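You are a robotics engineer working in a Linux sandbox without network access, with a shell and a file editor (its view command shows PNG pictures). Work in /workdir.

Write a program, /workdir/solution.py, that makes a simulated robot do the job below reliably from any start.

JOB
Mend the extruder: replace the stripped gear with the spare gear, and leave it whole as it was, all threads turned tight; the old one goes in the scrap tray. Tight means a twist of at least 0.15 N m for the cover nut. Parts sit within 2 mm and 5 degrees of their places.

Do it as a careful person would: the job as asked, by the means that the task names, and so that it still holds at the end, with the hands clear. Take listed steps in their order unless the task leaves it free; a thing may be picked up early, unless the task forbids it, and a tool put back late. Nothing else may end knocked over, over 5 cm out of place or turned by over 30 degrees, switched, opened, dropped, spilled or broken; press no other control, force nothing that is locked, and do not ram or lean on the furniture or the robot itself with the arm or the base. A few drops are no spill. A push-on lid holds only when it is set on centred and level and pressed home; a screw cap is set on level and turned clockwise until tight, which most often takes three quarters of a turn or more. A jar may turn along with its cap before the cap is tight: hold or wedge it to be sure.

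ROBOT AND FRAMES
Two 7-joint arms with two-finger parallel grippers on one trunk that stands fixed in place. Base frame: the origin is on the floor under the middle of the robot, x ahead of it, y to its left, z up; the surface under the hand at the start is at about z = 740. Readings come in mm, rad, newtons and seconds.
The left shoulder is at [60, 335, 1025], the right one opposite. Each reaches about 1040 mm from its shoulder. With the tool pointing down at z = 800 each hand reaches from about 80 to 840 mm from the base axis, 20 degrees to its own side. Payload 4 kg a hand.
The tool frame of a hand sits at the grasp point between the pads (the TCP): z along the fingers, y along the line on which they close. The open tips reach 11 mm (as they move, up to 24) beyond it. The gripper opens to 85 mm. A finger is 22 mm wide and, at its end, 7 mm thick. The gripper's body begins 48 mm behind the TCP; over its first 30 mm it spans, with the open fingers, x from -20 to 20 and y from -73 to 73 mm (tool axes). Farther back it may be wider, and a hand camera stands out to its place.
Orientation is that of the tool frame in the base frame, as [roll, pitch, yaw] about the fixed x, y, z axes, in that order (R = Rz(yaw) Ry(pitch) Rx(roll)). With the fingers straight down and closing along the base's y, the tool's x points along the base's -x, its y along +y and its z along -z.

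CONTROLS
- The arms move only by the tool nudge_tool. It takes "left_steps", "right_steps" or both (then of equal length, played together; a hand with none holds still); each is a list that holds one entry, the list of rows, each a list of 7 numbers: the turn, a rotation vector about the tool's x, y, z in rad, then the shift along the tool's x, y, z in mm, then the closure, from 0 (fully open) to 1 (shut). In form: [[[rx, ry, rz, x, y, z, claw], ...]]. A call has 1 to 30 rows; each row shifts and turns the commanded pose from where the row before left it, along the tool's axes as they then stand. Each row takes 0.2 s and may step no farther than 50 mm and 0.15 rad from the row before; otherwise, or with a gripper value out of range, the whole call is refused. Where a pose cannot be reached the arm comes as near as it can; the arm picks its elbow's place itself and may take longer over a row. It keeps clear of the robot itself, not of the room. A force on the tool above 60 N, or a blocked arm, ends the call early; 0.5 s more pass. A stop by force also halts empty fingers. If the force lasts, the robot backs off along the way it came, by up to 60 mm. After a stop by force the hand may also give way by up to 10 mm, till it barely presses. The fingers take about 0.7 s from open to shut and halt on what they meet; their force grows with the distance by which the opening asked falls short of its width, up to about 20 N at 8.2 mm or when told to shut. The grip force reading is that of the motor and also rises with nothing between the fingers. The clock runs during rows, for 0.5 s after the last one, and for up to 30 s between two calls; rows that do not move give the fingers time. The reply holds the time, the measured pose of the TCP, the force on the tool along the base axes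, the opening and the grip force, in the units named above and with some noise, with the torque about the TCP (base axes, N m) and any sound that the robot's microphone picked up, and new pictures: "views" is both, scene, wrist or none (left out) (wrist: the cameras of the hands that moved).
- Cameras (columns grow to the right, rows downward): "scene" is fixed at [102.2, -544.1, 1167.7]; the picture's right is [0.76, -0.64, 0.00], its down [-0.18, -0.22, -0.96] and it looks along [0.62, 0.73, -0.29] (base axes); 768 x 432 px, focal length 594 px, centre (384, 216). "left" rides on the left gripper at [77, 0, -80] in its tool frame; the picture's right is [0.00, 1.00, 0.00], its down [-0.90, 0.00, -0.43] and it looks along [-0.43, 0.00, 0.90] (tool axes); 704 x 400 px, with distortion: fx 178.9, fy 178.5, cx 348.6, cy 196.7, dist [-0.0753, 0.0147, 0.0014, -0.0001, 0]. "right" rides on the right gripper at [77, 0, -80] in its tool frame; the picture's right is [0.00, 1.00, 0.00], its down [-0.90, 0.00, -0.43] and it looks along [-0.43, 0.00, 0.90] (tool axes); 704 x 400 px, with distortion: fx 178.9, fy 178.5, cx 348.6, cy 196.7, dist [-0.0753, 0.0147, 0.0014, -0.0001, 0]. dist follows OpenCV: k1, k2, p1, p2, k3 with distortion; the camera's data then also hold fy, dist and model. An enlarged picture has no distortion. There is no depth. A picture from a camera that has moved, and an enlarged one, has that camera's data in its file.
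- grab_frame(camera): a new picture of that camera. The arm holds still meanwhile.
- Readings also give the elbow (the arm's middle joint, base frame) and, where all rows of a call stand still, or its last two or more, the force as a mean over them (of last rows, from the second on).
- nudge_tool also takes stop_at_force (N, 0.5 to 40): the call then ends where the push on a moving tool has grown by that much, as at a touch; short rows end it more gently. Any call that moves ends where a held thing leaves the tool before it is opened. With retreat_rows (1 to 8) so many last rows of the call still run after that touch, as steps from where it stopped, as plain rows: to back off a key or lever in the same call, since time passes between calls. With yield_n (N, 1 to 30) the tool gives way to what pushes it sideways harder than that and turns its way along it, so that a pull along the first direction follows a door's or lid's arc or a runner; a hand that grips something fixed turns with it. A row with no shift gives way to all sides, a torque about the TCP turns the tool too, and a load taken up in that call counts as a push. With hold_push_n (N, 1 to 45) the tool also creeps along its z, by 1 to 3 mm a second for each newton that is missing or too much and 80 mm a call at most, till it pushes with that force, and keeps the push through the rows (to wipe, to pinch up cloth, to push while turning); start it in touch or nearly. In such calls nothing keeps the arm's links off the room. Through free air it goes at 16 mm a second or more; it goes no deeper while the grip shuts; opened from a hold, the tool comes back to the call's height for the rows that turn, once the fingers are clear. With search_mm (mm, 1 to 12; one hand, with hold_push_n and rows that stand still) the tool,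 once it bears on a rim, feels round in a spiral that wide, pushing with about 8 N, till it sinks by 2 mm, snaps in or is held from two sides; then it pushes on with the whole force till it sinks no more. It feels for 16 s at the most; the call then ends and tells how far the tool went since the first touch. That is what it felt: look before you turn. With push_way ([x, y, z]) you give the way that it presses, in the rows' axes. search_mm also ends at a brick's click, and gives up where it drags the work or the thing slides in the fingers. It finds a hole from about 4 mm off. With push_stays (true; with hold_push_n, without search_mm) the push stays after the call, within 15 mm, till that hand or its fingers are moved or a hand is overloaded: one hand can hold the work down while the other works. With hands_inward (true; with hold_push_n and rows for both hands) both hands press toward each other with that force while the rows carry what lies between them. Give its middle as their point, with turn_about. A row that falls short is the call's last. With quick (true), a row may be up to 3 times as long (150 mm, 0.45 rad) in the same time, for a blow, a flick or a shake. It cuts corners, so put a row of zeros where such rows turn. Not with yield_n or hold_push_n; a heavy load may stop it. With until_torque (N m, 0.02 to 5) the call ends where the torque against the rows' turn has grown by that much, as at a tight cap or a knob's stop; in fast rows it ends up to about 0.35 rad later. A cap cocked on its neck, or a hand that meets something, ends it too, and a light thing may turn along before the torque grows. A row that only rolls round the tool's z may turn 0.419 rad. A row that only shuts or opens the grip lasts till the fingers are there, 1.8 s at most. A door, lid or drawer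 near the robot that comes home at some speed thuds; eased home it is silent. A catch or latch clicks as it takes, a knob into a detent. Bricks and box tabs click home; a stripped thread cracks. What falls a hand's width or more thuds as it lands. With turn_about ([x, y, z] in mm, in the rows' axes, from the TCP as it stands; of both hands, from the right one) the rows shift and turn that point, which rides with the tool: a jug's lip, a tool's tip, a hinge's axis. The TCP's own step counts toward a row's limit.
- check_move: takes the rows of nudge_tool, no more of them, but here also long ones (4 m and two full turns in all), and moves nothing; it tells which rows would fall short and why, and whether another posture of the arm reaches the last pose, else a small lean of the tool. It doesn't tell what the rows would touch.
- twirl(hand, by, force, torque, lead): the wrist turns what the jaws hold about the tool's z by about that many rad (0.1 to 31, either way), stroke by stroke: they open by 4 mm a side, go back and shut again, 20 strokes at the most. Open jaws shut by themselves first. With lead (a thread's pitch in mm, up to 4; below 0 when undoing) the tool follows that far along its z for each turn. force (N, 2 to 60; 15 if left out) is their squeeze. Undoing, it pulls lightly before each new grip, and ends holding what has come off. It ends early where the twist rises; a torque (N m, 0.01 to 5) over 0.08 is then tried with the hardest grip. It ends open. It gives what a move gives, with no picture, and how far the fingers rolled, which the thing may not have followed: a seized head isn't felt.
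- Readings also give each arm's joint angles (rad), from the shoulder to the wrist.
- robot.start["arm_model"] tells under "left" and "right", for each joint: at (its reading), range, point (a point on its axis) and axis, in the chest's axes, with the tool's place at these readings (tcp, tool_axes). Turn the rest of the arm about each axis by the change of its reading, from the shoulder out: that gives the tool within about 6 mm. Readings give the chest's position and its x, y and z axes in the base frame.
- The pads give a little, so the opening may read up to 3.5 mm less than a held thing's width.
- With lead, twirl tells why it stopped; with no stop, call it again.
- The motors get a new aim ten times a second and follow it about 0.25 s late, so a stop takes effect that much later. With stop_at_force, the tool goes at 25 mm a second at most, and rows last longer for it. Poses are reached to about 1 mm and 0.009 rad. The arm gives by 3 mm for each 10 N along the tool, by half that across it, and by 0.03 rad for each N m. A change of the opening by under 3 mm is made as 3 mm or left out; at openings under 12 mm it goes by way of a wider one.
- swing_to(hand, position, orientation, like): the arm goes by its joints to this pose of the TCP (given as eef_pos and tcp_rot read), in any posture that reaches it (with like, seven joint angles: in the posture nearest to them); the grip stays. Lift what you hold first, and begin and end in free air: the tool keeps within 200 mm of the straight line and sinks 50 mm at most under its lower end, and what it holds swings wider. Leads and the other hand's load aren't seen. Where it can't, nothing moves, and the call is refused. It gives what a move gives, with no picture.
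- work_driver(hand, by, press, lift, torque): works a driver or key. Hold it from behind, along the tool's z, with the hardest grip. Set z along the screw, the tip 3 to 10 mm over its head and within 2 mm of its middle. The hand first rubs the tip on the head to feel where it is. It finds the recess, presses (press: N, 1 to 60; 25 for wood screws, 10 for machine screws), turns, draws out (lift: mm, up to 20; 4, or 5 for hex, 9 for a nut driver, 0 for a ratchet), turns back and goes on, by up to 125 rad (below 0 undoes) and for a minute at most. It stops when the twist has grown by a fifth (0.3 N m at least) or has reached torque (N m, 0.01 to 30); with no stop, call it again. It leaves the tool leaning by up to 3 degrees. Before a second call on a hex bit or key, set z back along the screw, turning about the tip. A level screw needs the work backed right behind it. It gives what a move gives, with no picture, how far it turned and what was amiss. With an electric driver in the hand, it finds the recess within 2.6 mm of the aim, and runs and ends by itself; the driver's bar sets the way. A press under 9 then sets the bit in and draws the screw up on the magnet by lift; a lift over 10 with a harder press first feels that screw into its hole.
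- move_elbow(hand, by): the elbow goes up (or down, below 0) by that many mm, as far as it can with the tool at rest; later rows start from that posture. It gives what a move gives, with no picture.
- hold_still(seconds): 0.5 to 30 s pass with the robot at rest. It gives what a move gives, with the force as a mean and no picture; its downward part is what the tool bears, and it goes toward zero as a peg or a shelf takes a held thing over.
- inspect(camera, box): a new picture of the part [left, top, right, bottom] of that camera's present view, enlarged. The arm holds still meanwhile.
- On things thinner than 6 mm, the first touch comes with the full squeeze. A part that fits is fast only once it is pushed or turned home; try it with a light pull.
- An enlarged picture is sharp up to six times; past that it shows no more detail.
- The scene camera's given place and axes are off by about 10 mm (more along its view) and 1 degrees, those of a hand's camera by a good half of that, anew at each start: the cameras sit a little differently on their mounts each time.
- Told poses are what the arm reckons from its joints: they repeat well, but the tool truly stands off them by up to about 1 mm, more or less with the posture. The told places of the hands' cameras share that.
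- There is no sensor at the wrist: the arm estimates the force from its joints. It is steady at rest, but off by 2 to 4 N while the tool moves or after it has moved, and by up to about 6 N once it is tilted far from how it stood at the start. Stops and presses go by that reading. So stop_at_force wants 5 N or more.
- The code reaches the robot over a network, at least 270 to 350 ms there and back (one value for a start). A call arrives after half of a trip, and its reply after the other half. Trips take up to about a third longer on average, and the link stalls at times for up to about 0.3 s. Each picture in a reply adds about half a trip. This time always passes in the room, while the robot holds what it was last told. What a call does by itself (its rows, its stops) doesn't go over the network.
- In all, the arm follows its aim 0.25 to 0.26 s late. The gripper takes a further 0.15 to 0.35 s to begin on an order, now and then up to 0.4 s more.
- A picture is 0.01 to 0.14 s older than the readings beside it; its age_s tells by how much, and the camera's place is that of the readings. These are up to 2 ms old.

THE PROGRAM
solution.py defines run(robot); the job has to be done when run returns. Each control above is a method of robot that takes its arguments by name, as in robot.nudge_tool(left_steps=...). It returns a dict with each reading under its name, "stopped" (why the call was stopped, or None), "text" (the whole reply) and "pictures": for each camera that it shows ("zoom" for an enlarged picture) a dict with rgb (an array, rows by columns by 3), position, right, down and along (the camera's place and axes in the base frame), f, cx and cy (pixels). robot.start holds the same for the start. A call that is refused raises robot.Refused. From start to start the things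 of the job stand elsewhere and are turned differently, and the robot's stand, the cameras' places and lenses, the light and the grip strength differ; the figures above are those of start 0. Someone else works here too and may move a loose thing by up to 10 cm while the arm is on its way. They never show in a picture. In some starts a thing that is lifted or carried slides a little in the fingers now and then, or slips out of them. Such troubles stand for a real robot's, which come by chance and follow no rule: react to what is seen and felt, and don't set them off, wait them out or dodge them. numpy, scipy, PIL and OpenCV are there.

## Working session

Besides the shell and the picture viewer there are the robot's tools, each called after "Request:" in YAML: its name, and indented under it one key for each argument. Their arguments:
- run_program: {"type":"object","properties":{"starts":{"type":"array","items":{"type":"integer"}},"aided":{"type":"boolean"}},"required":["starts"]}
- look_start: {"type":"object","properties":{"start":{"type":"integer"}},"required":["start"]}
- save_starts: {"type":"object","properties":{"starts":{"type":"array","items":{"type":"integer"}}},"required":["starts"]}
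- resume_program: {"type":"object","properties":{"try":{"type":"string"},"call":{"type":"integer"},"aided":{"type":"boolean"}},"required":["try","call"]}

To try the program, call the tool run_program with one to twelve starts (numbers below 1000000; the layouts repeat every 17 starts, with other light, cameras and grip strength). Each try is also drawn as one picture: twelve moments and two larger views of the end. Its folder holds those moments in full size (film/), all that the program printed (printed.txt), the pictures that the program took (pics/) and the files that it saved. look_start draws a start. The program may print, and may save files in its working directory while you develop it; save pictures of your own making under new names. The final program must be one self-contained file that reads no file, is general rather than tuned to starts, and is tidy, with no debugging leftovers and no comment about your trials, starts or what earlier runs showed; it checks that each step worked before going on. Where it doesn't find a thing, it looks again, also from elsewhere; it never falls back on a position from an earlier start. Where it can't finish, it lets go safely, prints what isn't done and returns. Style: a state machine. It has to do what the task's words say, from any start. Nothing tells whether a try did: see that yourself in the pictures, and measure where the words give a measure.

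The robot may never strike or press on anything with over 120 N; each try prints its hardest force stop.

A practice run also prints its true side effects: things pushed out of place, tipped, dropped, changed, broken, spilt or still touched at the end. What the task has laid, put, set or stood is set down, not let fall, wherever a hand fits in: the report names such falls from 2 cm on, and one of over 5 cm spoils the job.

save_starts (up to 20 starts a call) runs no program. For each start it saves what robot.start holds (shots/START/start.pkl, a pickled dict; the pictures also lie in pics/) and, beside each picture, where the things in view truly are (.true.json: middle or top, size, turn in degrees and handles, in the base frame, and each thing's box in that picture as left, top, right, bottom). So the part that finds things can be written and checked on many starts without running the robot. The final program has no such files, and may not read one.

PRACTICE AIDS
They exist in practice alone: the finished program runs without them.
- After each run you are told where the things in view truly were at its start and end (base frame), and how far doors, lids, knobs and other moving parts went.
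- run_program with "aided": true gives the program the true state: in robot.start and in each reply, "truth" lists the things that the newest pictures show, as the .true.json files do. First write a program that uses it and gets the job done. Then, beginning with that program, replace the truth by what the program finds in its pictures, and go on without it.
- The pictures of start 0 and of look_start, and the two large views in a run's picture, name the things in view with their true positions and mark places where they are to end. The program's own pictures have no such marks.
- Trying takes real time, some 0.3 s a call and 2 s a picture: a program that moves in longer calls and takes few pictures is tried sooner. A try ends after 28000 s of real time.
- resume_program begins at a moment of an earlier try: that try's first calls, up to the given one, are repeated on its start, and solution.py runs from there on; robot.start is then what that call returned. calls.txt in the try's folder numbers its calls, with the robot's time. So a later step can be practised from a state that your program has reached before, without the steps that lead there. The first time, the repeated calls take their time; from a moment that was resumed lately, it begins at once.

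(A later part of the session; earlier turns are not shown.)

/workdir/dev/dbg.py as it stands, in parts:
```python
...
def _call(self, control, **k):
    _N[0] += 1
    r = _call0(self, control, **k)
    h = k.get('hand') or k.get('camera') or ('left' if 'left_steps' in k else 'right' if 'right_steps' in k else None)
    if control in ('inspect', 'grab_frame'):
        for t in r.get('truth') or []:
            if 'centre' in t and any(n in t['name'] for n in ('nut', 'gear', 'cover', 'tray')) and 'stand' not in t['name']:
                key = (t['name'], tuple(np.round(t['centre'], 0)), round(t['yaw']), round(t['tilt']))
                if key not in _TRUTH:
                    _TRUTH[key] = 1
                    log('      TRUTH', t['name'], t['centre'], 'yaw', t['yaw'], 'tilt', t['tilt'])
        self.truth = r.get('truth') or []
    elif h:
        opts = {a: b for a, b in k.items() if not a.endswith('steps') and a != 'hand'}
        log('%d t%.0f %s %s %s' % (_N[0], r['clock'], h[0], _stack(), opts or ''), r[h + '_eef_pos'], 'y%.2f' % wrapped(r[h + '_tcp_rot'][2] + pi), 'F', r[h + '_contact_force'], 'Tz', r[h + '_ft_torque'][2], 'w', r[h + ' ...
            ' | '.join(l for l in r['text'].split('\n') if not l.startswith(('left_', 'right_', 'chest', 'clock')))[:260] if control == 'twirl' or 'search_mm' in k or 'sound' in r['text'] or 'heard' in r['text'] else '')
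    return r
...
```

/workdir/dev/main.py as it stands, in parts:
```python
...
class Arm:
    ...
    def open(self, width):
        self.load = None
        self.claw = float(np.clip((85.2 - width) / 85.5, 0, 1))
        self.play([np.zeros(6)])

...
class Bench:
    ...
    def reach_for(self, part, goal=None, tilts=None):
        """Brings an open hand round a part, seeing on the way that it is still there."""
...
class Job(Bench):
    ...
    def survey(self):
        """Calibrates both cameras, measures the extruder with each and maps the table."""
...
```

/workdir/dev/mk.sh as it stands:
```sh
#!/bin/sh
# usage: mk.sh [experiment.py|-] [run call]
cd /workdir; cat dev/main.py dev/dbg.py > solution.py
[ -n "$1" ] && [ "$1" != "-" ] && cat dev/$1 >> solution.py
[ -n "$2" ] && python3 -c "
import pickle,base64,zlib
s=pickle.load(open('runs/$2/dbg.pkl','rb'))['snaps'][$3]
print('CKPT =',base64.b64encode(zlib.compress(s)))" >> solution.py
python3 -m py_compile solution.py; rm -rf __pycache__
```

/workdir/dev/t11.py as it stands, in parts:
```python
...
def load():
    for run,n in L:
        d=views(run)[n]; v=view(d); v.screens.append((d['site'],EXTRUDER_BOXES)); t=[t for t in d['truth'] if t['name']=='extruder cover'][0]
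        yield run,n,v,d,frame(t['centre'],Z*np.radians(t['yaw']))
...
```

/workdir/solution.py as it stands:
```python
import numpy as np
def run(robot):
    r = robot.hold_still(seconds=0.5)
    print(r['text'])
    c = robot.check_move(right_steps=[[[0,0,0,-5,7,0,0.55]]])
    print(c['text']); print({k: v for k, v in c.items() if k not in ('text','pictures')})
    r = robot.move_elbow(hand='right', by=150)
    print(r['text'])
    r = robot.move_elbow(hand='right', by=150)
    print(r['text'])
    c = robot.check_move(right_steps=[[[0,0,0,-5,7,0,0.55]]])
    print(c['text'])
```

```bash
cd /workdir/dev; python3 - <<'EOF'
s=open('dbg.py').read()
old="r[h + '_gripper_force'], r['stopped'] or '',"
new="r[h + '_gripper_force'], 'J[%s]' % ' '.join('%.2f' % q for q in r[h + '_joint angles']), 'SHORT' * ('out of reach' in r['text']), r['stopped'] or '',"
assert old in s
open('dbg.py','w').write(s.replace(old,new))
EOF
cat > x7.py <<'EOF'
def experiment(job, state):
    job.survey()
    arm = job.reach_for(job.nuts[0], tilts=(0.0,))
    print(job.link.readings['text'][-900:]); print(list(job.link.readings))
EOF
./mk.sh x7.py; sed -n '/^12[0-9] t/,/^18[0-9] t/p' ../runs/038_start58/log.txt | cut -c1-170 | head -70
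```

```text
121 t586 l lift_cover>take>reach_for>rise>move  [487.8, 186.5, 884.6] y0.52 F [0.6, -2.8, 1.4] Tz -0.13 w 38.4 0.0  
122 t587 l lift_cover>take>reach_for>open  [487.8, 186.4, 884.7] y0.52 F [0.6, -2.8, 1.4] Tz -0.13 w 41.6 0.1  
123 t590 l lift_cover>take>reach_for>travel>move  [581.2, 72.7, 884.0] y1.58 F [3.0, -0.9, -2.0] Tz -0.17 w 41.6 0.1  
   125 FIT measure cover q0.63 [581.7  73.5 825.9] y90.0 l0.0 moved [0.3 0.1 0.7] 
126 t593 l lift_cover>take>reach_for>move  [582.3, 74.3, 880.9] y1.57 F [3.0, -0.9, -1.4] Tz -0.11 w 41.6 0.1  
   128 FIT measure cover q0.62 [581.6  73.7 825.9] y90.0 l0.0 moved [-0.1  0.1  0. ] 
129 t596 l lift_cover>take>reach_for>lower>move  [581.0, 73.5, 871.1] y1.57 F [2.2, -1.4, -1.0] Tz -0.02 w 41.6 0.1  
130 t597 l lift_cover>take>reach_for>lower>move  [582.3, 73.7, 869.5] y1.57 F [1.7, -1.7, -0.7] Tz -0.03 w 41.6 0.0  
131 t600 l lift_cover>take>reach_for>lower>feel {'stop_at_force': 6} [581.1, 73.7, 848.4] y1.57 F [1.7, -2.7, -0.8] Tz -0.12 w 41.6 0.0  
132 t601 l lift_cover>take>reach_for>lower>feel {'stop_at_force': 6} [581.5, 73.9, 844.7] y1.57 F [1.5, -2.8, -0.6] Tz -0.03 w 41.2 0.0  
133 t603 l lift_cover>take>grasp>shut  [581.5, 73.8, 846.3] y1.57 F [1.6, -2.5, -0.5] Tz -0.07 w 32.0 44.4  
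136 t608 l lift_cover>take>lift>feel {'stop_at_force': 14} [582.0, 74.0, 872.1] y1.57 F [0.5, -3.4, -2.1] Tz -0.1 w 32.0 44.3  
137 t608 l lift_cover>take>lift>rise>move  [581.6, 74.0, 883.2] y1.57 F [0.0, -2.7, -1.2] Tz -0.12 w 32.0 44.8  
138 t610 l lift_cover>park>carry>travel>move  [558.0, 54.9, 883.8] y1.57 F [0.0, -1.2, -1.5] Tz -0.08 w 32.0 44.8  
   140 FIT steady cover q0.81 [558.2  54.8 863.9] y90.1 l0.1 moved [ 0.  -0.  -1.1] 
   140 FIT slid cover q0.81 [558.2  54.8 864. ] y90.1 l0.1 moved [ 0.  -0.  -1.1] 
141 t614 l lift_cover>park>carry>move  [555.3, 52.7, 881.3] y1.58 F [0.6, -1.9, -1.4] Tz -0.1 w 32.0 45.1  
142 t616 l lift_cover>park>set_down>feel {'stop_at_force': 6} [551.4, 50.3, 876.2] y1.59 F [0.2, -1.6, -1.3] Tz -0.21 w 32.0 44.5  
143 t618 l lift_cover>park>set_down>feel {'stop_at_force': 6} [545.8, 46.3, 870.1] y1.59 F [1.1, -1.8, -1.1] Tz -0.11 w 32.0 43.9  
144 t619 l lift_cover>park>set_down>feel {'stop_at_force': 6} [543.8, 45.1, 866.5] y1.59 F [1.3, -1.2, -0.5] Tz -0.04 w 32.0 44.7  
!!! SETBACK something is in the way of the cover
145 t620 l let_go>park>carry>travel>rise>move  [544.7, 45.7, 886.9] y1.60 F [2.2, -2.0, -1.8] Tz -0.08 w 32.0 44.6  
146 t621 l let_go>park>carry>travel>move  [544.7, 45.8, 886.7] y1.60 F [2.2, -2.0, -1.8] Tz -0.09 w 32.0 44.8  
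   148 FIT steady cover q0.78 [544.8  45.1 866.9] y91.6 l1.3 moved [ 0. -0. -0.] 
   148 FIT slid cover q0.78 [544.8  45.1 867. ] y91.6 l1.3 moved [ 0. -0.  0.] 
149 t626 l let_go>park>carry>move  [539.1, 42.4, 881.7] y1.60 F [3.1, -2.2, -2.6] Tz -0.06 w 32.0 44.7  
150 t627 l let_go>park>set_down>feel {'stop_at_force': 6} [533.3, 40.0, 875.4] y1.60 F [2.3, -1.4, -1.4] Tz -0.05 w 32.0 44.8  
151 t628 l let_go>park>set_down>feel {'stop_at_force': 6} [532.5, 38.3, 873.0] y1.60 F [1.6, -1.0, -2.1] Tz -0.06 w 32.0 44.8  
152 t630 l let_go>park>set_down>feel {'stop_at_force': 6} [531.5, 37.6, 871.3] y1.61 F [1.8, -1.2, -2.2] Tz -0.19 w 32.0 44.8  
!!! SETBACK something is in the way of the cover
153 t635 l let_go>feel {'stop_at_force': 6} [530.4, 37.4, 814.9] y1.60 F [0.5, -1.1, -0.3] Tz -0.1 w 32.0 44.4 stopped in row 21 (left hand): the force on the tool change
154 t636 l let_go>release>open  [527.3, 37.2, 813.6] y1.59 F [-6.9, 0.2, -1.4] Tz -0.12 w 40.4 0.1  
155 t638 l let_go>release>move  [530.9, 37.3, 844.5] y1.60 F [0.8, -1.6, -0.4] Tz -0.13 w 41.2 0.0  
156 t640 l let_go>rise>move  [529.1, 37.4, 883.5] y1.60 F [1.7, -2.4, -1.4] Tz -0.08 w 41.2 0.1  
=== RECOVER after call 156
157 t642 l recover>find_again>search>travel>move  [530.9, 39.0, 884.8] y1.60 F [1.3, -2.4, -1.8] Tz -0.03 w 41.2 0.1  
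   159 SPOTS cover [[528, 42], [588, -114]]
   159 SPOTS cover [[696, 92], [730, -4], [522, 28]]
   161 FIT fit_freely cover q0.96 [529.7  39.8 748.8] y98.0 l12.7 moved [ 1.7 -2.2 -1.4] 
   161 FIT fit_freely cover q0.96 [529.7  39.7 749. ] y98.0 l13.3 moved [ 1.7 -2.3 -1.2] 
   161 FIT fit_freely cover q0.87 [528.9  40.4 746.6] y98.0 l3.6 moved [ 0.9 -1.6 -3.7] 
   161 FIT fit_freely cover q0.66 [529.7  39.8 748.6] y-82.0 l12.6 moved [ 1.7 -2.2 -1.6] 
   161 FIT fit_freely cover q0.57 [528.3  40.  747.2] y-81.8 l7.5 moved [ 0.3 -2.  -3. ] 
   161 FIT fit_freely cover q0.65 [529.8  39.7 749.1] y-82.0 l13.4 moved [ 1.8 -2.3 -1.1] 
162 t653 l recover>take>reach_for>draw_clear>open  [530.9, 39.0, 884.9] y1.60 F [1.4, -2.4, -1.8] Tz -0.03 w 41.2 0.1  
163 t655 l recover>take>reach_for>draw_clear>travel>move  [529.6, 40.0, 883.2] y0.87 F [2.5, -0.7, -1.2] Tz -0.15 w 41.2 0.0  
164 t658 l recover>take>reach_for>draw_clear>travel>move  [530.2, 41.5, 787.8] y0.15 F [0.9, -1.4, -0.4] Tz -0.07 w 41.2 0.0  
165 t658 l recover>take>reach_for>draw_clear>feel {'stop_at_force': 6} [530.6, 41.6, 788.2] y0.15 F [1.0, -1.3, -0.4] Tz -0.08 w 41.2 0.1  
!!! SETBACK no hand could get round the cover
166 t660 l let_go>rise>move  [530.9, 43.4, 873.5] y0.15 F [1.7, -1.1, -1.1] Tz 0.04 w 41.2 0.2  
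=== RECOVER after call 166
167 t661 l recover>find_again>search>travel>rise>move  [530.5, 44.2, 883.3] y0.15 F [2.3, -0.8, -1.0] Tz -0.08 w 41.2 0.1  
168 t662 l recover>find_again>search>travel>move  [535.5, 44.6, 893.7] y0.18 F [2.0, -1.3, -1.5] Tz -0.11 w 41.2 0.0  
   170 SPOTS cover [[530, 40], [566, -242]]
   170 SPOTS cover [[514, 36], [580, -258], [680, 56]]
   172 FIT fit_freely cover q0.97 [529.4  39.6 749.1] y98.2 l11.2 moved [-0.6 -0.4 -1.2] 
   172 FIT fit_freely cover q0.97 [529.5  39.6 749. ] y98.2 l12.4 moved [-0.5 -0.4 -1.2] 
   172 FIT fit_freely cover q0.97 [529.4  39.6 749.1] y98.2 l10.4 moved [-0.6 -0.4 -1.1] 
   172 FIT fit_freely cover q0.65 [529.4  39.7 749. ] y-81.9 l11.2 moved [-0.6 -0.3 -1.2] 
   172 FIT fit_freely cover q0.65 [529.3  39.7 749.1] y-81.9 l10.2 moved [-0.7 -0.3 -1.1] 
   172 FIT fit_freely cover q0.65 [529.5  39.7 749. ] y-81.9 l12.3 moved [-0.5 -0.3 -1.3] 
173 t674 l recover>take>reach_for>draw_clear>open  [535.3, 44.6, 893.3] y0.18 F [1.9, -1.2, -1.5] Tz -0.11 w 41.2 0.0  
174 t675 l recover>take>reach_for>draw_clear>travel>move  [535.3, 44.0, 892.6] y0.18 F [1.7, -0.9, -1.0] Tz -0.1 w 41.2 0.0  
175 t676 l recover>take>reach_for>draw_clear>travel>move  [533.0, 42.5, 823.2] y0.17 F [1.7, -2.6, -0.3] Tz -0.16 w 41.2 0.1  
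176 t681 l recover>take>reach_for>draw_clear>feel {'stop_at_force': 6} [530.5, 41.3, 777.3] y0.15 F [2.1, -1.6, 0.5] Tz -0.04 w 41.2 0.0 stopped in row 19 (left hand): th
177 t684 l recover>take>reach_for>draw_clear {'hold_push_n': 8} [492.9, 35.9, 772.3] y0.15 F [3.6, -1.8, 7.8] Tz -0.09 w 41.2 1.2  
!!! SETBACK no hand could get round the cover
178 t686 l let_go>rise>move  [492.2, 36.2, 880.2] y0.15 F [0.3, -2.1, -0.4] Tz -0.06 w 41.2 0.0  
=== RECOVER after call 178
179 t687 l recover>find_again>search>travel>rise>move  [491.7, 36.5, 884.1] y0.15 F [0.9, -1.8, -0.2] Tz -0.11 w 41.2 0.1  
```

Request:
run_program:
  starts: [53,58,36]

```text
start 53: the program ran to its end; ended at 103 s after 66 calls; force stops 0; side effects: none; picture: runs/040_start53/film.png
truly, at the start (base frame, mm): spare gear middle [706.0, -243.0, 759.0], turned 172.0 degrees; extruder cover middle [631.0, -126.0, 825.0], turned -90.0 degrees; cover nut middle [631.0, -81.0, 837.0], turned -90.0 degrees; cover nut middle [631.0, -171.0, 837.0], turned -90.0 degrees; stripped gear middle [631.0, -136.0, 808.0], turned -84.0 degrees; scrap tray top [631.0, 89.0, 744.0], turned 90.0 degrees; scrap tray middle [631.0, 89.0, 749.0], turned -90.0 degrees; yellow fuse middle [605.0, -424.0, 756.0], turned -90.0 degrees; red fuse middle [605.0, -469.0, 756.0], turned -90.0 degrees; blue motor driver middle [657.0, -424.0, 759.0], turned -90.0 degrees; wireless module middle [605.0, -514.0, 754.0], turned -90.0 degrees; gold motor driver middle [657.0, -469.0, 759.0], turned -90.0 degrees; blue motor driver middle [657.0, -514.0, 759.0], turned -90.0 degrees
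truly, at the end (base frame, mm): spare gear middle [706.0, -243.0, 759.0], turned 172.0 degrees; extruder cover middle [631.0, -126.0, 825.0], turned -90.0 degrees; cover nut middle [631.0, -81.0, 837.0], turned -90.0 degrees; cover nut middle [631.0, -171.0, 837.0], turned -90.0 degrees; stripped gear middle [631.0, -136.0, 808.0], turned -84.0 degrees; scrap tray top [631.0, 89.0, 744.0], turned 90.0 degrees; extruder leaflet middle [894.0, -135.0, 873.0], turned -93.0 degrees; blue motor driver middle [657.0, -424.0, 759.0], turned -90.0 degrees; yellow fuse middle [605.0, -424.0, 756.0], turned -90.0 degrees; scrap tray middle [631.0, 89.0, 749.0], turned -90.0 degrees; gold motor driver middle [657.0, -469.0, 759.0], turned -90.0 degrees; red fuse middle [605.0, -469.0, 756.0], turned -90.0 degrees; blue motor driver middle [657.0, -514.0, 759.0], turned -90.0 degrees; wireless module middle [605.0, -514.0, 754.0], turned -90.0 degrees; blue motor driver middle [657.0, -559.0, 759.0], turned -90.0 degrees
clock: 102.5
left_eef_pos: [391.0, 299.7, 1019.5]
left_tcp_rot: [-3.14, -0.002, -2.648]
left_contact_force: [-1.0, 2.5, -1.1]
left_ft_torque: [-0.16, -0.13, 0.09]
left_width: 25.2
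left_gripper_force: 0.2
left_joint angles: [-0.293, 0.115, -0.421, 1.838, 0.049, 1.199, 2.505]
left_elbow: [101.8, 349.0, 1442.9]
right_eef_pos: [631.8, -171.5, 856.2]
right_tcp_rot: [3.141, -0.007, 2.62]
right_contact_force: [-2.5, 0.0, -0.2]
right_ft_torque: [-0.12, -0.44, 0.07]
right_width: 38.5
right_gripper_force: 0.0
right_joint angles: [2.911, -1.093, 2.014, 1.22, 0.953, 1.372, 1.805]
right_elbow: [424.9, -400.0, 1223.0]
right joints allow a turn about the tool's z of: [5.061, -1.396]
chest position: [-0.0, -0.1, 1024.7]
chest axes: [[1.0, 0.0, 0.0], [0.0, 1.0, 0.0], [0.0, 0.0, 1.0]]
['stopped', 'text', 'clock', 'left_eef_pos', 'left_tcp_rot', 'left_contact_force', 'left_ft_torque', 'left_width', 'left_gripper_force', 'left_joint angles', 'left_elbow', 'right_eef_pos', 'right_tcp_rot', 'right_contact_force', 'right_ft_torque', 'right_width', 'right_gripper_force', 'right_joint angles', 'right_elbow', "right joints allow a turn about the tool's z of", 'chest position', 'chest axes', 'pictures']
clock 102.5 calls 66 pics 20 cpu 9

start 58: the program ran to its end; ended at 113 s after 76 calls; force stops 0; side effects: none; picture: runs/040_start58/film.png
truly, at the start (base frame, mm): spare gear middle [399.0, 96.0, 759.0], turned -85.0 degrees; extruder cover middle [581.0, 73.0, 825.0], turned -90.0 degrees; cover nut middle [581.0, 118.0, 837.0], turned -90.0 degrees; cover nut middle [581.0, 28.0, 837.0], turned -90.0 degrees; stripped gear middle [581.0, 63.0, 808.0], turned -84.0 degrees; scrap tray top [581.0, 289.0, 744.0], turned 90.0 degrees; scrap tray middle [581.0, 289.0, 749.0], turned -90.0 degrees; yellow fuse middle [555.0, -224.0, 756.0], turned -90.0 degrees; red fuse middle [555.0, -269.0, 756.0], turned -90.0 degrees; blue motor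 driver middle [607.0, -224.0, 759.0], turned -90.0 degrees; gold motor driver middle [607.0, -269.0, 759.0], turned -90.0 degrees; wireless module middle [555.0, -314.0, 754.0], turned -90.0 degrees; blue motor driver middle [607.0, -314.0, 759.0], turned -90.0 degrees
truly, at the end (base frame, mm): spare gear middle [399.0, 96.0, 759.0], turned -85.0 degrees; extruder cover middle [581.0, 73.0, 825.0], turned -90.0 degrees; cover nut middle [581.0, 118.0, 837.0], turned -90.0 degrees; cover nut middle [581.0, 28.0, 837.0], turned -90.0 degrees; stripped gear middle [581.0, 63.0, 808.0], turned -84.0 degrees; scrap tray top [581.0, 289.0, 744.0], turned 90.0 degrees; blue motor driver middle [607.0, -224.0, 759.0], turned -90.0 degrees; yellow fuse middle [555.0, -224.0, 756.0], turned -90.0 degrees; scrap tray middle [581.0, 289.0, 749.0], turned -90.0 degrees; extruder leaflet middle [815.0, 202.0, 873.0], turned -94.0 degrees; gold motor driver middle [607.0, -269.0, 759.0], turned -90.0 degrees; red fuse middle [555.0, -269.0, 756.0], turned -90.0 degrees; blue motor driver middle [607.0, -314.0, 759.0], turned -90.0 degrees; wireless module middle [555.0, -314.0, 754.0], turned -90.0 degrees; blue motor driver middle [607.0, -359.0, 759.0], turned -90.0 degrees
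clock: 112.8
left_eef_pos: [389.5, 299.8, 1020.2]
left_tcp_rot: [3.14, 0.002, -2.639]
left_contact_force: [1.9, -1.7, 1.2]
left_ft_torque: [0.21, 0.21, -0.14]
left_width: 24.8
left_gripper_force: 0.2
left_joint angles: [2.194, -0.86, 1.192, 1.878, 0.787, 1.642, 1.538]
left_elbow: [251.9, 581.0, 1303.2]
right_eef_pos: [581.5, 28.5, 855.8]
right_tcp_rot: [-3.136, 0.0, 2.617]
right_contact_force: [1.3, 0.1, 0.8]
right_ft_torque: [-0.01, 0.17, 0.0]
right_width: 37.6
right_gripper_force: 0.1
right_joint angles: [0.489, 0.958, -0.279, 0.977, 0.243, 1.237, 1.883]
right_elbow: [366.0, -174.0, 1268.1]
right joints allow a turn about the tool's z of: [5.585, -1.396]
chest position: [-0.1, 0.2, 1025.0]
chest axes: [[1.0, 0.0, 0.0], [0.0, 1.0, 0.0], [0.0, 0.0, 1.0]]
['stopped', 'text', 'clock', 'left_eef_pos', 'left_tcp_rot', 'left_contact_force', 'left_ft_torque', 'left_width', 'left_gripper_force', 'left_joint angles', 'left_elbow', 'right_eef_pos', 'right_tcp_rot', 'right_contact_force', 'right_ft_torque', 'right_width', 'right_gripper_force', 'right_joint angles', 'right_elbow', "right joints allow a turn about the tool's z of", 'chest position', 'chest axes', 'pictures']
clock 112.8 calls 76 pics 25 cpu 11

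start 36: the program ran to its end; ended at 105 s after 67 calls; force stops 0; side effects: none; picture: runs/040_start36/film.png
truly, at the start (base frame, mm): spare gear middle [706.0, -243.0, 759.0], turned 172.0 degrees; extruder cover middle [631.0, -127.0, 825.0], turned -90.0 degrees; cover nut middle [631.0, -82.0, 837.0], turned -90.0 degrees; cover nut middle [631.0, -172.0, 837.0], turned -90.0 degrees; stripped gear middle [631.0, -137.0, 808.0], turned -84.0 degrees; scrap tray top [631.0, 89.0, 744.0], turned 90.0 degrees; blue motor driver middle [657.0, -424.0, 759.0], turned -90.0 degrees; wireless module middle [605.0, -514.0, 754.0], turned -90.0 degrees; gold motor driver middle [657.0, -469.0, 759.0], turned -90.0 degrees; blue motor driver middle [657.0, -514.0, 759.0], turned -90.0 degrees; blue motor driver middle [657.0, -559.0, 759.0], turned -90.0 degrees; scrap tray middle [631.0, 89.0, 749.0], turned -90.0 degrees
truly, at the end (base frame, mm): spare gear middle [706.0, -243.0, 759.0], turned 172.0 degrees; extruder cover middle [631.0, -127.0, 825.0], turned -90.0 degrees; cover nut middle [631.0, -82.0, 837.0], turned -90.0 degrees; cover nut middle [631.0, -172.0, 837.0], turned -90.0 degrees; stripped gear middle [631.0, -137.0, 808.0], turned -84.0 degrees; scrap tray top [631.0, 89.0, 744.0], turned 90.0 degrees; extruder leaflet middle [894.0, -136.0, 873.0], turned -93.0 degrees; blue motor driver middle [657.0, -424.0, 759.0], turned -90.0 degrees; yellow fuse middle [605.0, -424.0, 756.0], turned -90.0 degrees; scrap tray middle [631.0, 89.0, 749.0], turned -90.0 degrees; gold motor driver middle [657.0, -469.0, 759.0], turned -90.0 degrees; red fuse middle [605.0, -469.0, 756.0], turned -90.0 degrees; blue motor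 driver middle [657.0, -514.0, 759.0], turned -90.0 degrees; wireless module middle [605.0, -514.0, 754.0], turned -90.0 degrees; blue motor driver middle [657.0, -559.0, 759.0], turned -90.0 degrees
clock: 104.6
left_eef_pos: [390.5, 299.6, 1021.2]
left_tcp_rot: [3.133, -0.003, -2.642]
left_contact_force: [-0.5, -0.6, -0.8]
left_ft_torque: [0.01, -0.15, -0.09]
left_width: 25.2
left_gripper_force: 0.0
left_joint angles: [-0.136, 0.108, -0.253, 1.834, 0.033, 1.211, 2.515]
left_elbow: [102.2, 341.1, 1443.1]
right_eef_pos: [631.4, -172.4, 856.0]
right_tcp_rot: [3.14, 0.003, 2.621]
right_contact_force: [-0.2, -1.5, 0.5]
right_ft_torque: [0.2, 0.03, 0.16]
right_width: 38.1
right_gripper_force: 0.1
right_joint angles: [-0.131, 1.026, -0.939, 1.185, 0.803, 1.292, 1.862]
right_elbow: [412.8, -385.1, 1247.1]
right joints allow a turn about the tool's z of: [5.934, -1.396]
chest position: [0.2, 0.1, 1024.9]
chest axes: [[1.0, 0.0, 0.0], [0.0, 1.0, 0.0], [0.0, 0.0, 1.0]]
['stopped', 'text', 'clock', 'left_eef_pos', 'left_tcp_rot', 'left_contact_force', 'left_ft_torque', 'left_width', 'left_gripper_force', 'left_joint angles', 'left_elbow', 'right_eef_pos', 'right_tcp_rot', 'right_contact_force', 'right_ft_torque', 'right_width', 'right_gripper_force', 'right_joint angles', 'right_elbow', "right joints allow a turn about the tool's z of", 'chest position', 'chest axes', 'pictures']
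clock 104.6 calls 67 pics 20 cpu 9
```

```bash
cd /workdir/dev; for s in 53 58 36; do echo == $s; grep " J\[" ../runs/040_start$s/log.txt | grep -v "open" | sed -E 's/ F \[.*J\[/ J[/; s/survey>//' | cut -c1-150; done
```

```text
== 53
1 t2 l stand_by>move  [389.3, 300.1, 1020.4] y0.50 J[-0.26 0.10 -0.38 1.85 0.04 1.19 2.51]   
2 t4 r stand_by>move  [389.2, -300.2, 1020.1] y-0.50 J[2.04 -0.55 1.43 1.88 0.56 1.38 1.89]   
3 t6 l travel>move  [429.5, 129.3, 1020.0] y0.20 J[0.06 0.56 -0.52 1.32 0.03 1.59 2.39]   
10 t16 l find_extruder>travel>move  [420.4, 100.0, 1020.0] y0.20 J[0.36 0.21 -0.50 1.81 0.47 1.01 1.87]   
15 t23 l find_extruder>measure_extruder>travel>move  [617.9, -117.6, 903.4] y1.49 J[0.61 1.07 -0.25 0.58 0.23 1.39 0.90]   
18 t28 l find_extruder>measure_extruder>travel>move  [618.7, -117.8, 904.0] y0.31 J[0.57 1.08 -0.42 0.58 0.38 1.40 2.04]   
21 t33 l map_table>travel>move  [679.8, -42.9, 959.6] y0.31 J[0.43 1.00 -0.43 0.59 0.38 1.40 2.17]   
28 t44 l map_table>travel>move  [500.9, -15.2, 1020.9] y0.30 J[0.43 0.68 -0.49 1.04 0.29 1.49 1.99]   
31 t50 l travel>use>stand_by>move  [390.8, 300.0, 1019.5] y0.49 J[-0.29 0.12 -0.42 1.84 0.05 1.20 2.51]   
32 t52 r travel>move  [431.1, -130.4, 1020.7] y-0.20 J[2.83 -0.85 1.77 1.36 0.50 1.70 1.95]   
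39 t63 r find_extruder>travel>move  [420.0, -99.1, 1020.4] y-0.20 J[2.86 -0.43 1.75 1.85 0.82 1.22 1.57]   
44 t70 r find_extruder>measure_extruder>travel>move  [630.2, -126.5, 904.7] y-1.50 J[3.06 -0.99 2.17 1.09 0.78 1.42 0.88]   
47 t75 r find_extruder>measure_extruder>travel>move  [630.1, -125.9, 905.4] y-0.30 J[3.00 -1.08 1.93 1.10 0.97 1.50 1.99]   
50 t80 r map_table>travel>move  [701.4, -195.9, 960.0] y-0.30 J[3.05 -1.11 1.94 0.65 1.02 1.73 2.33]   
53 t85 r map_table>travel>move  [501.0, -236.3, 1020.0] y-0.30 J[2.54 -0.74 1.70 1.52 0.73 1.52 1.99]   
57 t91 r reach_for>travel>move  [630.7, -171.5, 892.0] y-0.52 J[2.92 -1.04 2.00 1.18 0.92 1.43 1.83]   
60 t94 r reach_for>move  [631.3, -170.4, 892.5] y-0.52 J[2.92 -1.04 2.00 1.18 0.92 1.43 1.83]   
63 t98 r reach_for>lower>move  [631.5, -172.0, 881.3] y-0.53 J[2.92 -1.06 2.00 1.19 0.93 1.41 1.81]   
64 t99 r reach_for>lower>move  [630.5, -171.4, 880.3] y-0.52 J[2.91 -1.06 2.00 1.20 0.93 1.40 1.81]   
65 t101 r reach_for>lower>feel {'stop_at_force': 6} [631.3, -171.5, 859.4] y-0.52 J[2.91 -1.08 2.01 1.23 0.95 1.37 1.80]   
66 t102 r reach_for>lower>feel {'stop_at_force': 6} [631.8, -171.5, 856.2] y-0.52 J[2.91 -1.09 2.01 1.22 0.95 1.37 1.80]   
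== 58
1 t2 l stand_by>move  [389.7, 300.0, 1019.4] y0.50 J[2.06 -0.56 1.43 1.88 0.57 1.39 1.87]   
2 t4 r stand_by>move  [390.8, -299.8, 1020.0] y-0.50 J[-0.12 0.10 -0.22 1.84 0.02 1.20 2.53]   
3 t7 l travel>move  [430.7, 130.8, 1021.6] y0.20 J[2.83 -0.85 1.76 1.36 0.51 1.71 1.94]   
10 t18 l find_extruder>travel>move  [420.0, 99.2, 1019.7] y0.20 J[2.86 -0.44 1.73 1.85 0.83 1.22 1.56]   
15 t26 l find_extruder>measure_extruder>travel>move  [580.9, 74.8, 905.6] y1.50 J[3.06 -1.07 1.87 1.22 1.00 1.50 0.60]   
18 t31 l find_extruder>measure_extruder>travel>move  [582.1, 73.4, 903.7] y0.30 J[3.05 -1.17 1.69 1.22 1.15 1.61 1.74]   
21 t36 l map_table>travel>move  [650.5, 143.9, 960.5] y0.30 J[3.01 -1.14 1.67 0.92 1.16 1.75 2.04]   
36 t54 l map_table>travel>move  [451.2, 183.2, 1019.9] y0.30 J[2.63 -0.89 1.40 1.63 0.88 1.67 1.62]   
41 t61 l travel>use>stand_by>move  [389.0, 300.1, 1020.1] y0.50 J[2.19 -0.86 1.19 1.88 0.79 1.64 1.53]   
42 t64 r travel>move  [429.1, -131.0, 1020.7] y-0.20 J[0.13 0.53 -0.38 1.33 -0.03 1.58 2.46]   
49 t73 r find_extruder>travel>move  [420.9, -100.1, 1019.8] y-0.20 J[0.52 0.19 -0.30 1.81 0.42 1.00 1.92]   
54 t81 r find_extruder>measure_extruder>travel>move  [580.6, 73.9, 905.2] y-1.50 J[0.63 0.98 -0.10 0.73 0.09 1.44 0.95]   
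57 t85 r find_extruder>measure_extruder>travel>move  [580.8, 74.2, 904.7] y-0.30 J[0.56 1.00 -0.33 0.73 0.28 1.44 2.06]   
60 t90 r map_table>travel>move  [647.4, 1.7, 960.3] y-0.30 J[0.43 0.99 -0.34 0.56 0.28 1.57 2.24]   
63 t94 r map_table>travel>move  [451.4, -37.1, 1020.4] y-0.30 J[0.40 0.48 -0.39 1.35 0.18 1.34 2.05]   
67 t101 r reach_for>travel>move  [581.5, 28.8, 893.5] y-0.52 J[0.49 0.93 -0.28 0.92 0.23 1.32 1.90]   
70 t105 r reach_for>move  [581.3, 28.6, 891.5] y-0.53 J[0.49 0.93 -0.28 0.93 0.23 1.32 1.89]   
73 t108 r reach_for>lower>move  [580.9, 27.9, 882.2] y-0.53 J[0.48 0.92 -0.28 0.96 0.23 1.27 1.89]   
74 t109 r reach_for>lower>move  [581.5, 28.2, 879.9] y-0.53 J[0.49 0.94 -0.28 0.95 0.24 1.29 1.89]   
75 t112 r reach_for>lower>feel {'stop_at_force': 6} [581.5, 28.5, 859.2] y-0.52 J[0.49 0.95 -0.28 0.99 0.24 1.23 1.89]   
76 t113 r reach_for>lower>feel {'stop_at_force': 6} [581.5, 28.5, 855.8] y-0.52 J[0.49 0.96 -0.28 0.98 0.24 1.24 1.88]   
== 36
1 t2 l stand_by>move  [389.7, 299.9, 1019.8] y0.50 J[-0.13 0.10 -0.24 1.85 0.02 1.20 2.53]   
2 t8 r stand_by>wind_to>roll  [490.9, -389.5, 1051.5] y-0.50 J[-0.89 0.64 -1.36 1.45 0.62 1.54 2.21]   
3 t10 r stand_by>move  [390.5, -299.8, 1019.9] y-0.50 J[-0.99 0.47 -1.52 1.82 0.48 1.33 1.99]   
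4 t12 l travel>move  [429.6, 129.8, 1019.7] y0.20 J[0.13 0.54 -0.39 1.32 -0.02 1.59 2.45]   
11 t21 l find_extruder>travel>move  [420.2, 99.4, 1019.6] y0.20 J[0.45 0.20 -0.38 1.81 0.44 1.00 1.91]   
16 t29 l find_extruder>measure_extruder>travel>move  [619.3, -117.2, 905.0] y1.50 J[0.64 1.06 -0.14 0.58 0.12 1.39 0.93]   
19 t33 l find_extruder>measure_extruder>travel>move  [619.7, -116.6, 904.3] y0.30 J[0.59 1.07 -0.32 0.58 0.29 1.39 2.08]   
22 t38 l map_table>travel>move  [679.3, -43.8, 960.4] y0.31 J[0.45 1.00 -0.34 0.57 0.29 1.40 2.21]   
29 t49 l map_table>travel>move  [500.7, -16.6, 1020.1] y0.30 J[0.48 0.66 -0.38 1.05 0.24 1.46 2.02]   
32 t54 l travel>use>stand_by>move  [390.2, 301.0, 1021.2] y0.50 J[-0.14 0.11 -0.25 1.84 0.03 1.21 2.52]   
33 t56 r travel>move  [430.0, -130.3, 1019.7] y-0.21 J[-0.23 0.82 -1.26 1.30 0.45 1.68 1.99]   
40 t66 r find_extruder>travel>move  [420.7, -99.7, 1021.1] y-0.20 J[-0.12 0.42 -1.23 1.78 0.78 1.22 1.59]   
45 t73 r find_extruder>measure_extruder>travel>move  [629.2, -126.0, 905.8] y-1.50 J[0.02 0.94 -0.78 1.06 0.62 1.36 0.94]   
48 t78 r find_extruder>measure_extruder>travel>move  [629.9, -126.7, 905.4] y-0.30 J[-0.04 1.02 -1.01 1.04 0.81 1.44 2.05]   
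51 t82 r map_table>travel>move  [700.7, -196.6, 959.8] y-0.30 J[-0.02 1.07 -0.97 0.61 0.82 1.68 2.37]   
54 t87 r map_table>travel>move  [501.5, -236.5, 1020.6] y-0.30 J[-0.48 0.65 -1.23 1.47 0.61 1.45 2.09]   
58 t93 r reach_for>travel>move  [631.1, -171.7, 891.6] y-0.52 J[-0.13 0.99 -0.95 1.13 0.76 1.37 1.90]   
61 t96 r reach_for>move  [630.7, -171.7, 891.8] y-0.53 J[-0.13 0.98 -0.95 1.14 0.77 1.36 1.88]   
64 t100 r reach_for>lower>move  [631.4, -171.1, 882.5] y-0.52 J[-0.12 1.00 -0.94 1.13 0.77 1.36 1.89]   
65 t101 r reach_for>lower>move  [631.0, -171.9, 879.8] y-0.52 J[-0.13 1.00 -0.96 1.15 0.78 1.35 1.88]   
66 t104 r reach_for>lower>feel {'stop_at_force': 6} [630.7, -171.8, 858.4] y-0.53 J[-0.13 1.02 -0.94 1.19 0.80 1.29 1.85]   
67 t105 r reach_for>lower>feel {'stop_at_force': 6} [631.4, -172.4, 856.0] y-0.52 J[-0.13 1.03 -0.94 1.19 0.80 1.29 1.86]   
```

```bash
cd /workdir; python3 - <<'EOF'
import pickle,glob,numpy as np
for f in sorted(glob.glob('/workdir/shots/*/start.pkl'), key=lambda f:int(f.split('/')[-2])):
    s=pickle.load(open(f,'rb'))
    print(f.split('/')[-2], *[(s[h+'_eef_pos'], np.round(s[h+'_joint angles'],2).tolist()) for h in ('left','right')])
EOF
```

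```text
0 ([402.2, 223.5, 1127.0], [0.02, 0.12, -0.32, 1.48, 0.04, 1.55, 2.8]) ([421.0, -185.9, 1093.2], [-0.37, 0.32, -1.03, 1.48, 0.28, 1.49, 2.48])
1 ([445.3, 115.0, 1070.2], [0.17, 0.36, -0.5, 1.39, 0.17, 1.44, 2.48]) ([415.0, -198.6, 1122.3], [-0.34, 0.25, -0.9, 1.43, 0.19, 1.56, 2.59])
2 ([455.9, 61.0, 1130.8], [0.48, 0.41, -0.19, 1.07, 0.08, 1.66, 2.49]) ([457.3, -294.0, 1040.3], [-0.76, 0.59, -1.41, 1.59, 0.58, 1.47, 2.46])
3 ([438.0, 138.3, 1049.4], [-0.02, 0.36, -0.69, 1.49, 0.23, 1.37, 2.45]) ([429.8, -163.9, 1075.2], [-0.14, 0.32, -0.78, 1.48, 0.22, 1.44, 2.5])
4 ([443.9, 119.9, 1095.5], [0.21, 0.33, -0.42, 1.33, 0.13, 1.51, 2.52]) ([422.9, -179.7, 1108.6], [-0.15, 0.26, -0.72, 1.43, 0.17, 1.52, 2.58])
5 ([447.6, 104.9, 1089.8], [0.24, 0.36, -0.44, 1.31, 0.15, 1.5, 2.48]) ([405.6, -215.2, 1092.6], [-0.62, 0.35, -1.3, 1.55, 0.34, 1.5, 2.46])
6 ([431.3, 159.0, 1065.9], [-0.24, 0.38, -0.96, 1.5, 0.31, 1.43, 2.4]) ([424.7, -175.4, 1088.3], [-0.37, 0.39, -1.13, 1.47, 0.35, 1.51, 2.39])
7 ([489.6, 391.9, 1036.8], [0.52, 0.42, 1.0, 1.53, -0.35, 1.38, -2.64]) ([453.4, -76.3, 1051.3], [0.33, 0.41, -0.38, 1.35, 0.15, 1.41, 2.44])
8 ([429.8, 165.9, 1085.0], [0.05, 0.26, -0.49, 1.47, 0.12, 1.44, 2.6]) ([427.5, -168.6, 1070.4], [-0.33, 0.39, -1.07, 1.5, 0.35, 1.45, 2.38])
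9 ([441.2, 130.1, 1101.9], [0.16, 0.32, -0.47, 1.33, 0.14, 1.52, 2.53]) ([413.6, -200.8, 1116.4], [-0.22, 0.21, -0.72, 1.45, 0.14, 1.53, 2.65])
10 ([508.0, 270.4, 1034.3], [-0.31, 0.44, -0.68, 1.44, 0.28, 1.36, 2.76]) ([439.7, -134.8, 1093.7], [0.04, 0.33, -0.62, 1.37, 0.19, 1.5, 2.49])
11 ([408.3, 211.3, 1114.0], [-0.61, 0.38, -1.36, 1.47, 0.37, 1.58, 2.41]) ([449.4, -98.6, 1083.1], [0.26, 0.37, -0.41, 1.31, 0.15, 1.49, 2.48])
12 ([497.5, 219.9, 1055.0], [-0.13, 0.4, -0.58, 1.39, 0.22, 1.41, 2.7]) ([473.5, -267.4, 1053.1], [-0.64, 0.58, -1.33, 1.5, 0.56, 1.5, 2.45])
13 ([435.9, 146.1, 1087.0], [0.07, 0.3, -0.53, 1.41, 0.15, 1.47, 2.54]) ([425.6, -174.2, 1098.9], [-0.37, 0.39, -1.15, 1.44, 0.36, 1.54, 2.38])
14 ([499.8, 212.9, 1061.5], [-0.26, 0.47, -0.84, 1.35, 0.35, 1.47, 2.58]) ([423.4, -179.3, 1122.6], [-0.2, 0.27, -0.81, 1.38, 0.2, 1.57, 2.56])
15 ([510.9, 183.1, 1048.8], [-0.17, 0.52, -0.83, 1.32, 0.38, 1.46, 2.51]) ([410.4, -207.8, 1116.4], [-0.25, 0.2, -0.73, 1.47, 0.13, 1.53, 2.67])
16 ([432.9, 154.8, 1053.2], [-0.17, 0.37, -0.87, 1.52, 0.29, 1.39, 2.42]) ([402.5, -222.5, 1108.3], [-0.7, 0.45, -1.52, 1.52, 0.45, 1.6, 2.34])
```

Request:
save_starts:
  starts: [53,58]

```text
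shots/53: start.pkl, pics/000_scene.true.json, pics/000_right.true.json, pics/000_left.true.json
shots/58: start.pkl, pics/000_scene.true.json, pics/000_right.true.json, pics/000_left.true.json
```

```bash
cd /workdir; python3 - <<'EOF'
import pickle,glob,numpy as np
for n in (53,58):
    s=pickle.load(open(f'/workdir/shots/{n}/start.pkl','rb'))
    print(n, *[(s[h+'_eef_pos'], np.round(s[h+'_joint angles'],2).tolist(), s[h+'_elbow']) for h in ('left','right')])
EOF
```

```text
53 ([446.5, 110.1, 1036.0], [0.14, 0.39, -0.56, 1.46, 0.21, 1.34, 2.44], [218.0, 314.1, 1414.9]) ([433.8, -328.0, 1082.1], [2.13, -0.68, 1.36, 1.61, 0.67, 1.67, 2.39], [207.9, -544.9, 1355.1])
58 ([429.3, 334.5, 1068.6], [2.11, -0.71, 1.34, 1.66, 0.69, 1.65, 2.37], [206.9, 556.1, 1348.1]) ([448.0, -104.4, 1108.5], [0.26, 0.36, -0.41, 1.25, 0.14, 1.56, 2.49], [201.1, -299.3, 1420.0])
```

Request:
save_starts:
  starts: [17,29,30,31,32,33,34,35,36,37,38,39,40,41,42,43,44,45,46,47]

```text
shots/17: start.pkl, pics/000_scene.true.json, pics/000_right.true.json, pics/000_left.true.json
shots/29: start.pkl, pics/000_scene.true.json, pics/000_right.true.json, pics/000_left.true.json
shots/30: start.pkl, pics/000_scene.true.json, pics/000_right.true.json, pics/000_left.true.json
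shots/31: start.pkl, pics/000_scene.true.json, pics/000_right.true.json, pics/000_left.true.json
shots/32: start.pkl, pics/000_scene.true.json, pics/000_right.true.json, pics/000_left.true.json
shots/33: start.pkl, pics/000_scene.true.json, pics/000_right.true.json, pics/000_left.true.json
shots/34: start.pkl, pics/000_scene.true.json, pics/000_right.true.json, pics/000_left.true.json
shots/35: start.pkl, pics/000_scene.true.json, pics/000_right.true.json, pics/000_left.true.json
shots/36: start.pkl, pics/000_scene.true.json, pics/000_right.true.json, pics/000_left.true.json
shots/37: start.pkl, pics/000_scene.true.json, pics/000_right.true.json, pics/000_left.true.json
shots/38: start.pkl, pics/000_scene.true.json, pics/000_right.true.json, pics/000_left.true.json
shots/39: start.pkl, pics/000_scene.true.json, pics/000_right.true.json, pics/000_left.true.json
shots/40: start.pkl, pics/000_scene.true.json, pics/000_right.true.json, pics/000_left.true.json
shots/41: start.pkl, pics/000_scene.true.json, pics/000_right.true.json, pics/000_left.true.json
shots/42: start.pkl, pics/000_scene.true.json, pics/000_right.true.json, pics/000_left.true.json
shots/43: start.pkl, pics/000_scene.true.json, pics/000_right.true.json, pics/000_left.true.json
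shots/44: start.pkl, pics/000_scene.true.json, pics/000_right.true.json, pics/000_left.true.json
shots/45: start.pkl, pics/000_scene.true.json, pics/000_right.true.json, pics/000_left.true.json
shots/46: start.pkl, pics/000_scene.true.json, pics/000_right.true.json, pics/000_left.true.json
shots/47: start.pkl, pics/000_scene.true.json, pics/000_right.true.json, pics/000_left.true.json
```

Request:
save_starts:
  starts: [48,49,50,51,52,54,55,56,57,59,60,61,62,63]

```text
shots/48: start.pkl, pics/000_scene.true.json, pics/000_right.true.json, pics/000_left.true.json
shots/49: start.pkl, pics/000_scene.true.json, pics/000_right.true.json, pics/000_left.true.json
shots/50: start.pkl, pics/000_scene.true.json, pics/000_right.true.json, pics/000_left.true.json
shots/51: start.pkl, pics/000_scene.true.json, pics/000_right.true.json, pics/000_left.true.json
shots/52: start.pkl, pics/000_scene.true.json, pics/000_right.true.json, pics/000_left.true.json
shots/54: start.pkl, pics/000_scene.true.json, pics/000_right.true.json, pics/000_left.true.json
shots/55: start.pkl, pics/000_scene.true.json, pics/000_right.true.json, pics/000_left.true.json
shots/56: start.pkl, pics/000_scene.true.json, pics/000_right.true.json, pics/000_left.true.json
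shots/57: start.pkl, pics/000_scene.true.json, pics/000_right.true.json, pics/000_left.true.json
shots/59: start.pkl, pics/000_scene.true.json, pics/000_right.true.json, pics/000_left.true.json
shots/60: start.pkl, pics/000_scene.true.json, pics/000_right.true.json, pics/000_left.true.json
shots/61: start.pkl, pics/000_scene.true.json, pics/000_right.true.json, pics/000_left.true.json
shots/62: start.pkl, pics/000_scene.true.json, pics/000_right.true.json, pics/000_left.true.json
shots/63: start.pkl, pics/000_scene.true.json, pics/000_right.true.json, pics/000_left.true.json
```

```bash
cd /workdir; python3 - <<'EOF'
import pickle,glob,numpy as np
for f in sorted(glob.glob('/workdir/shots/*/start.pkl'), key=lambda f:int(f.split('/')[-2])):
    s=pickle.load(open(f,'rb')); n=int(f.split('/')[-2])
    for h in ('left','right'):
        q=np.array(s[h+'_joint angles'])
        if abs(q[0])>0.7 or q[1]<0.1 or abs(q[2])>1.4 or q[2]>0 or q[6]<2 or abs(q[4])>0.7 or q[5]<0:
            print(n, h, s[h+'_eef_pos'], q.round(2).tolist(), s[h+'_elbow'], np.round(s[h+'_tcp_rot'],2))
EOF
```

```text
2 right [457.3, -294.0, 1040.3] [-0.76, 0.59, -1.41, 1.59, 0.58, 1.47, 2.46] [218.1, -495.2, 1378.0] [-3.14  0.   -3.14]
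7 left [489.6, 391.9, 1036.8] [0.52, 0.42, 1.0, 1.53, -0.35, 1.38, -2.64] [216.1, 249.0, 1406.9] [ 3.14  0.   -3.14]
16 right [402.5, -222.5, 1108.3] [-0.7, 0.45, -1.52, 1.52, 0.45, 1.6, 2.34] [188.1, -452.9, 1406.0] [-3.14  0.    3.14]
35 right [401.4, -225.2, 1097.7] [-0.72, 0.48, -1.56, 1.55, 0.48, 1.58, 2.31] [193.9, -462.0, 1402.1] [-3.14  0.    3.14]
36 right [491.3, -389.5, 1052.0] [0.52, 0.4, 0.99, 1.49, -0.34, 1.42, -2.66] [211.9, -252.1, 1409.0] [-3.14  0.    3.14]
39 right [462.1, -286.3, 1043.1] [-0.73, 0.6, -1.41, 1.56, 0.59, 1.48, 2.44] [225.1, -492.0, 1376.0] [-3.14  0.   -3.14]
46 right [468.6, -275.9, 1095.4] [-0.67, 0.58, -1.44, 1.4, 0.58, 1.64, 2.45] [230.8, -480.1, 1379.1] [-3.14  0.    3.14]
53 right [433.8, -328.0, 1082.1] [2.13, -0.68, 1.36, 1.61, 0.67, 1.67, 2.39] [207.9, -544.9, 1355.1] [ 3.14  0.   -3.14]
56 right [467.7, -276.7, 1094.3] [-0.68, 0.59, -1.45, 1.4, 0.58, 1.64, 2.45] [231.1, -482.0, 1377.9] [ 3.14  0.   -3.14]
58 left [429.3, 334.5, 1068.6] [2.11, -0.71, 1.34, 1.66, 0.69, 1.65, 2.37] [206.9, 556.1, 1348.1] [-3.14  0.   -3.14]
62 left [387.8, 247.4, 1107.7] [-0.18, 0.08, -0.47, 1.59, 0.04, 1.48, 2.85] [90.1, 342.1, 1444.0] [ 3.14  0.   -3.14]
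63 right [468.4, -275.6, 1086.0] [-0.68, 0.6, -1.46, 1.43, 0.6, 1.62, 2.43] [235.1, -486.0, 1374.9] [-3.14  0.    3.14]
```

```bash
cd /workdir/dev; cat ed.py; grep -n "joint\|def " fake.py | head -50
```

```text
class Ed:
    def __init__(s,path='main.py'): s.path=path; s.s=open(path).read()
    def sub(s,a,b):
        assert s.s.count(a)==1,(s.s.count(a),a)
        s.s=s.s.replace(a,b)
    def between(s,a,b,new):
        assert s.s.count(a)==1,(s.s.count(a),a)
        i=s.s.index(a); j=s.s.index(b,i+1)
        s.s=s.s[:i]+new+s.s[j:]
    def save(s): open(s.path,'w').write(s.s); compile(s.s,s.path,'exec')
10:    def __init__(s,lay,seed,slips,verbose):
17:        def add(part,pose,turns=None):
29:    def note(s,*a):
36:    def reply(s,stopped=None):
40:            r[h+'_joint angles']=[0]*6+[2.45-a.wind]
42:    def homes(s,t):
45:    def floor(s,t,pose):
51:    def settle(s,t):
64:    def drop(s,a):
75:    def dist(s,pts,skip,ext=True):
81:    def between(s,a):
88:    def check(s,a):
104:    def nudge_tool(s,left_steps=None,right_steps=None,stop_at_force=None,**k):
135:    def twirl(s,hand,by,lead,force,torque=None):
144:    def hold_still(s,seconds): s.n+=1; s.clock+=1; return s.reply()
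146:    def inspect(s,camera,box):
151:def res(pose,q): return types.SimpleNamespace(pose=pose,quality=q,guess=pose)
153:def seen(view,t): return view.shows(apply(t.pose,np.vstack([t.part.footprint,t.part.footprint*.5]))).mean()>.3
154:def fit_part(views,part,guess,leeway):
167:def fit_anyhow(view,part,point,depth):
174:def spots(plan,view,part,tz,h):
177:def chart(plan,view,tz): plan.bare=W.bare
178:def rib(view,pose): return wrapped(12*yaw_of(min(W.things[:2],key=lambda t:gap(t.pose,pose)).pose))
181:def go(lay,seed,slips):
```

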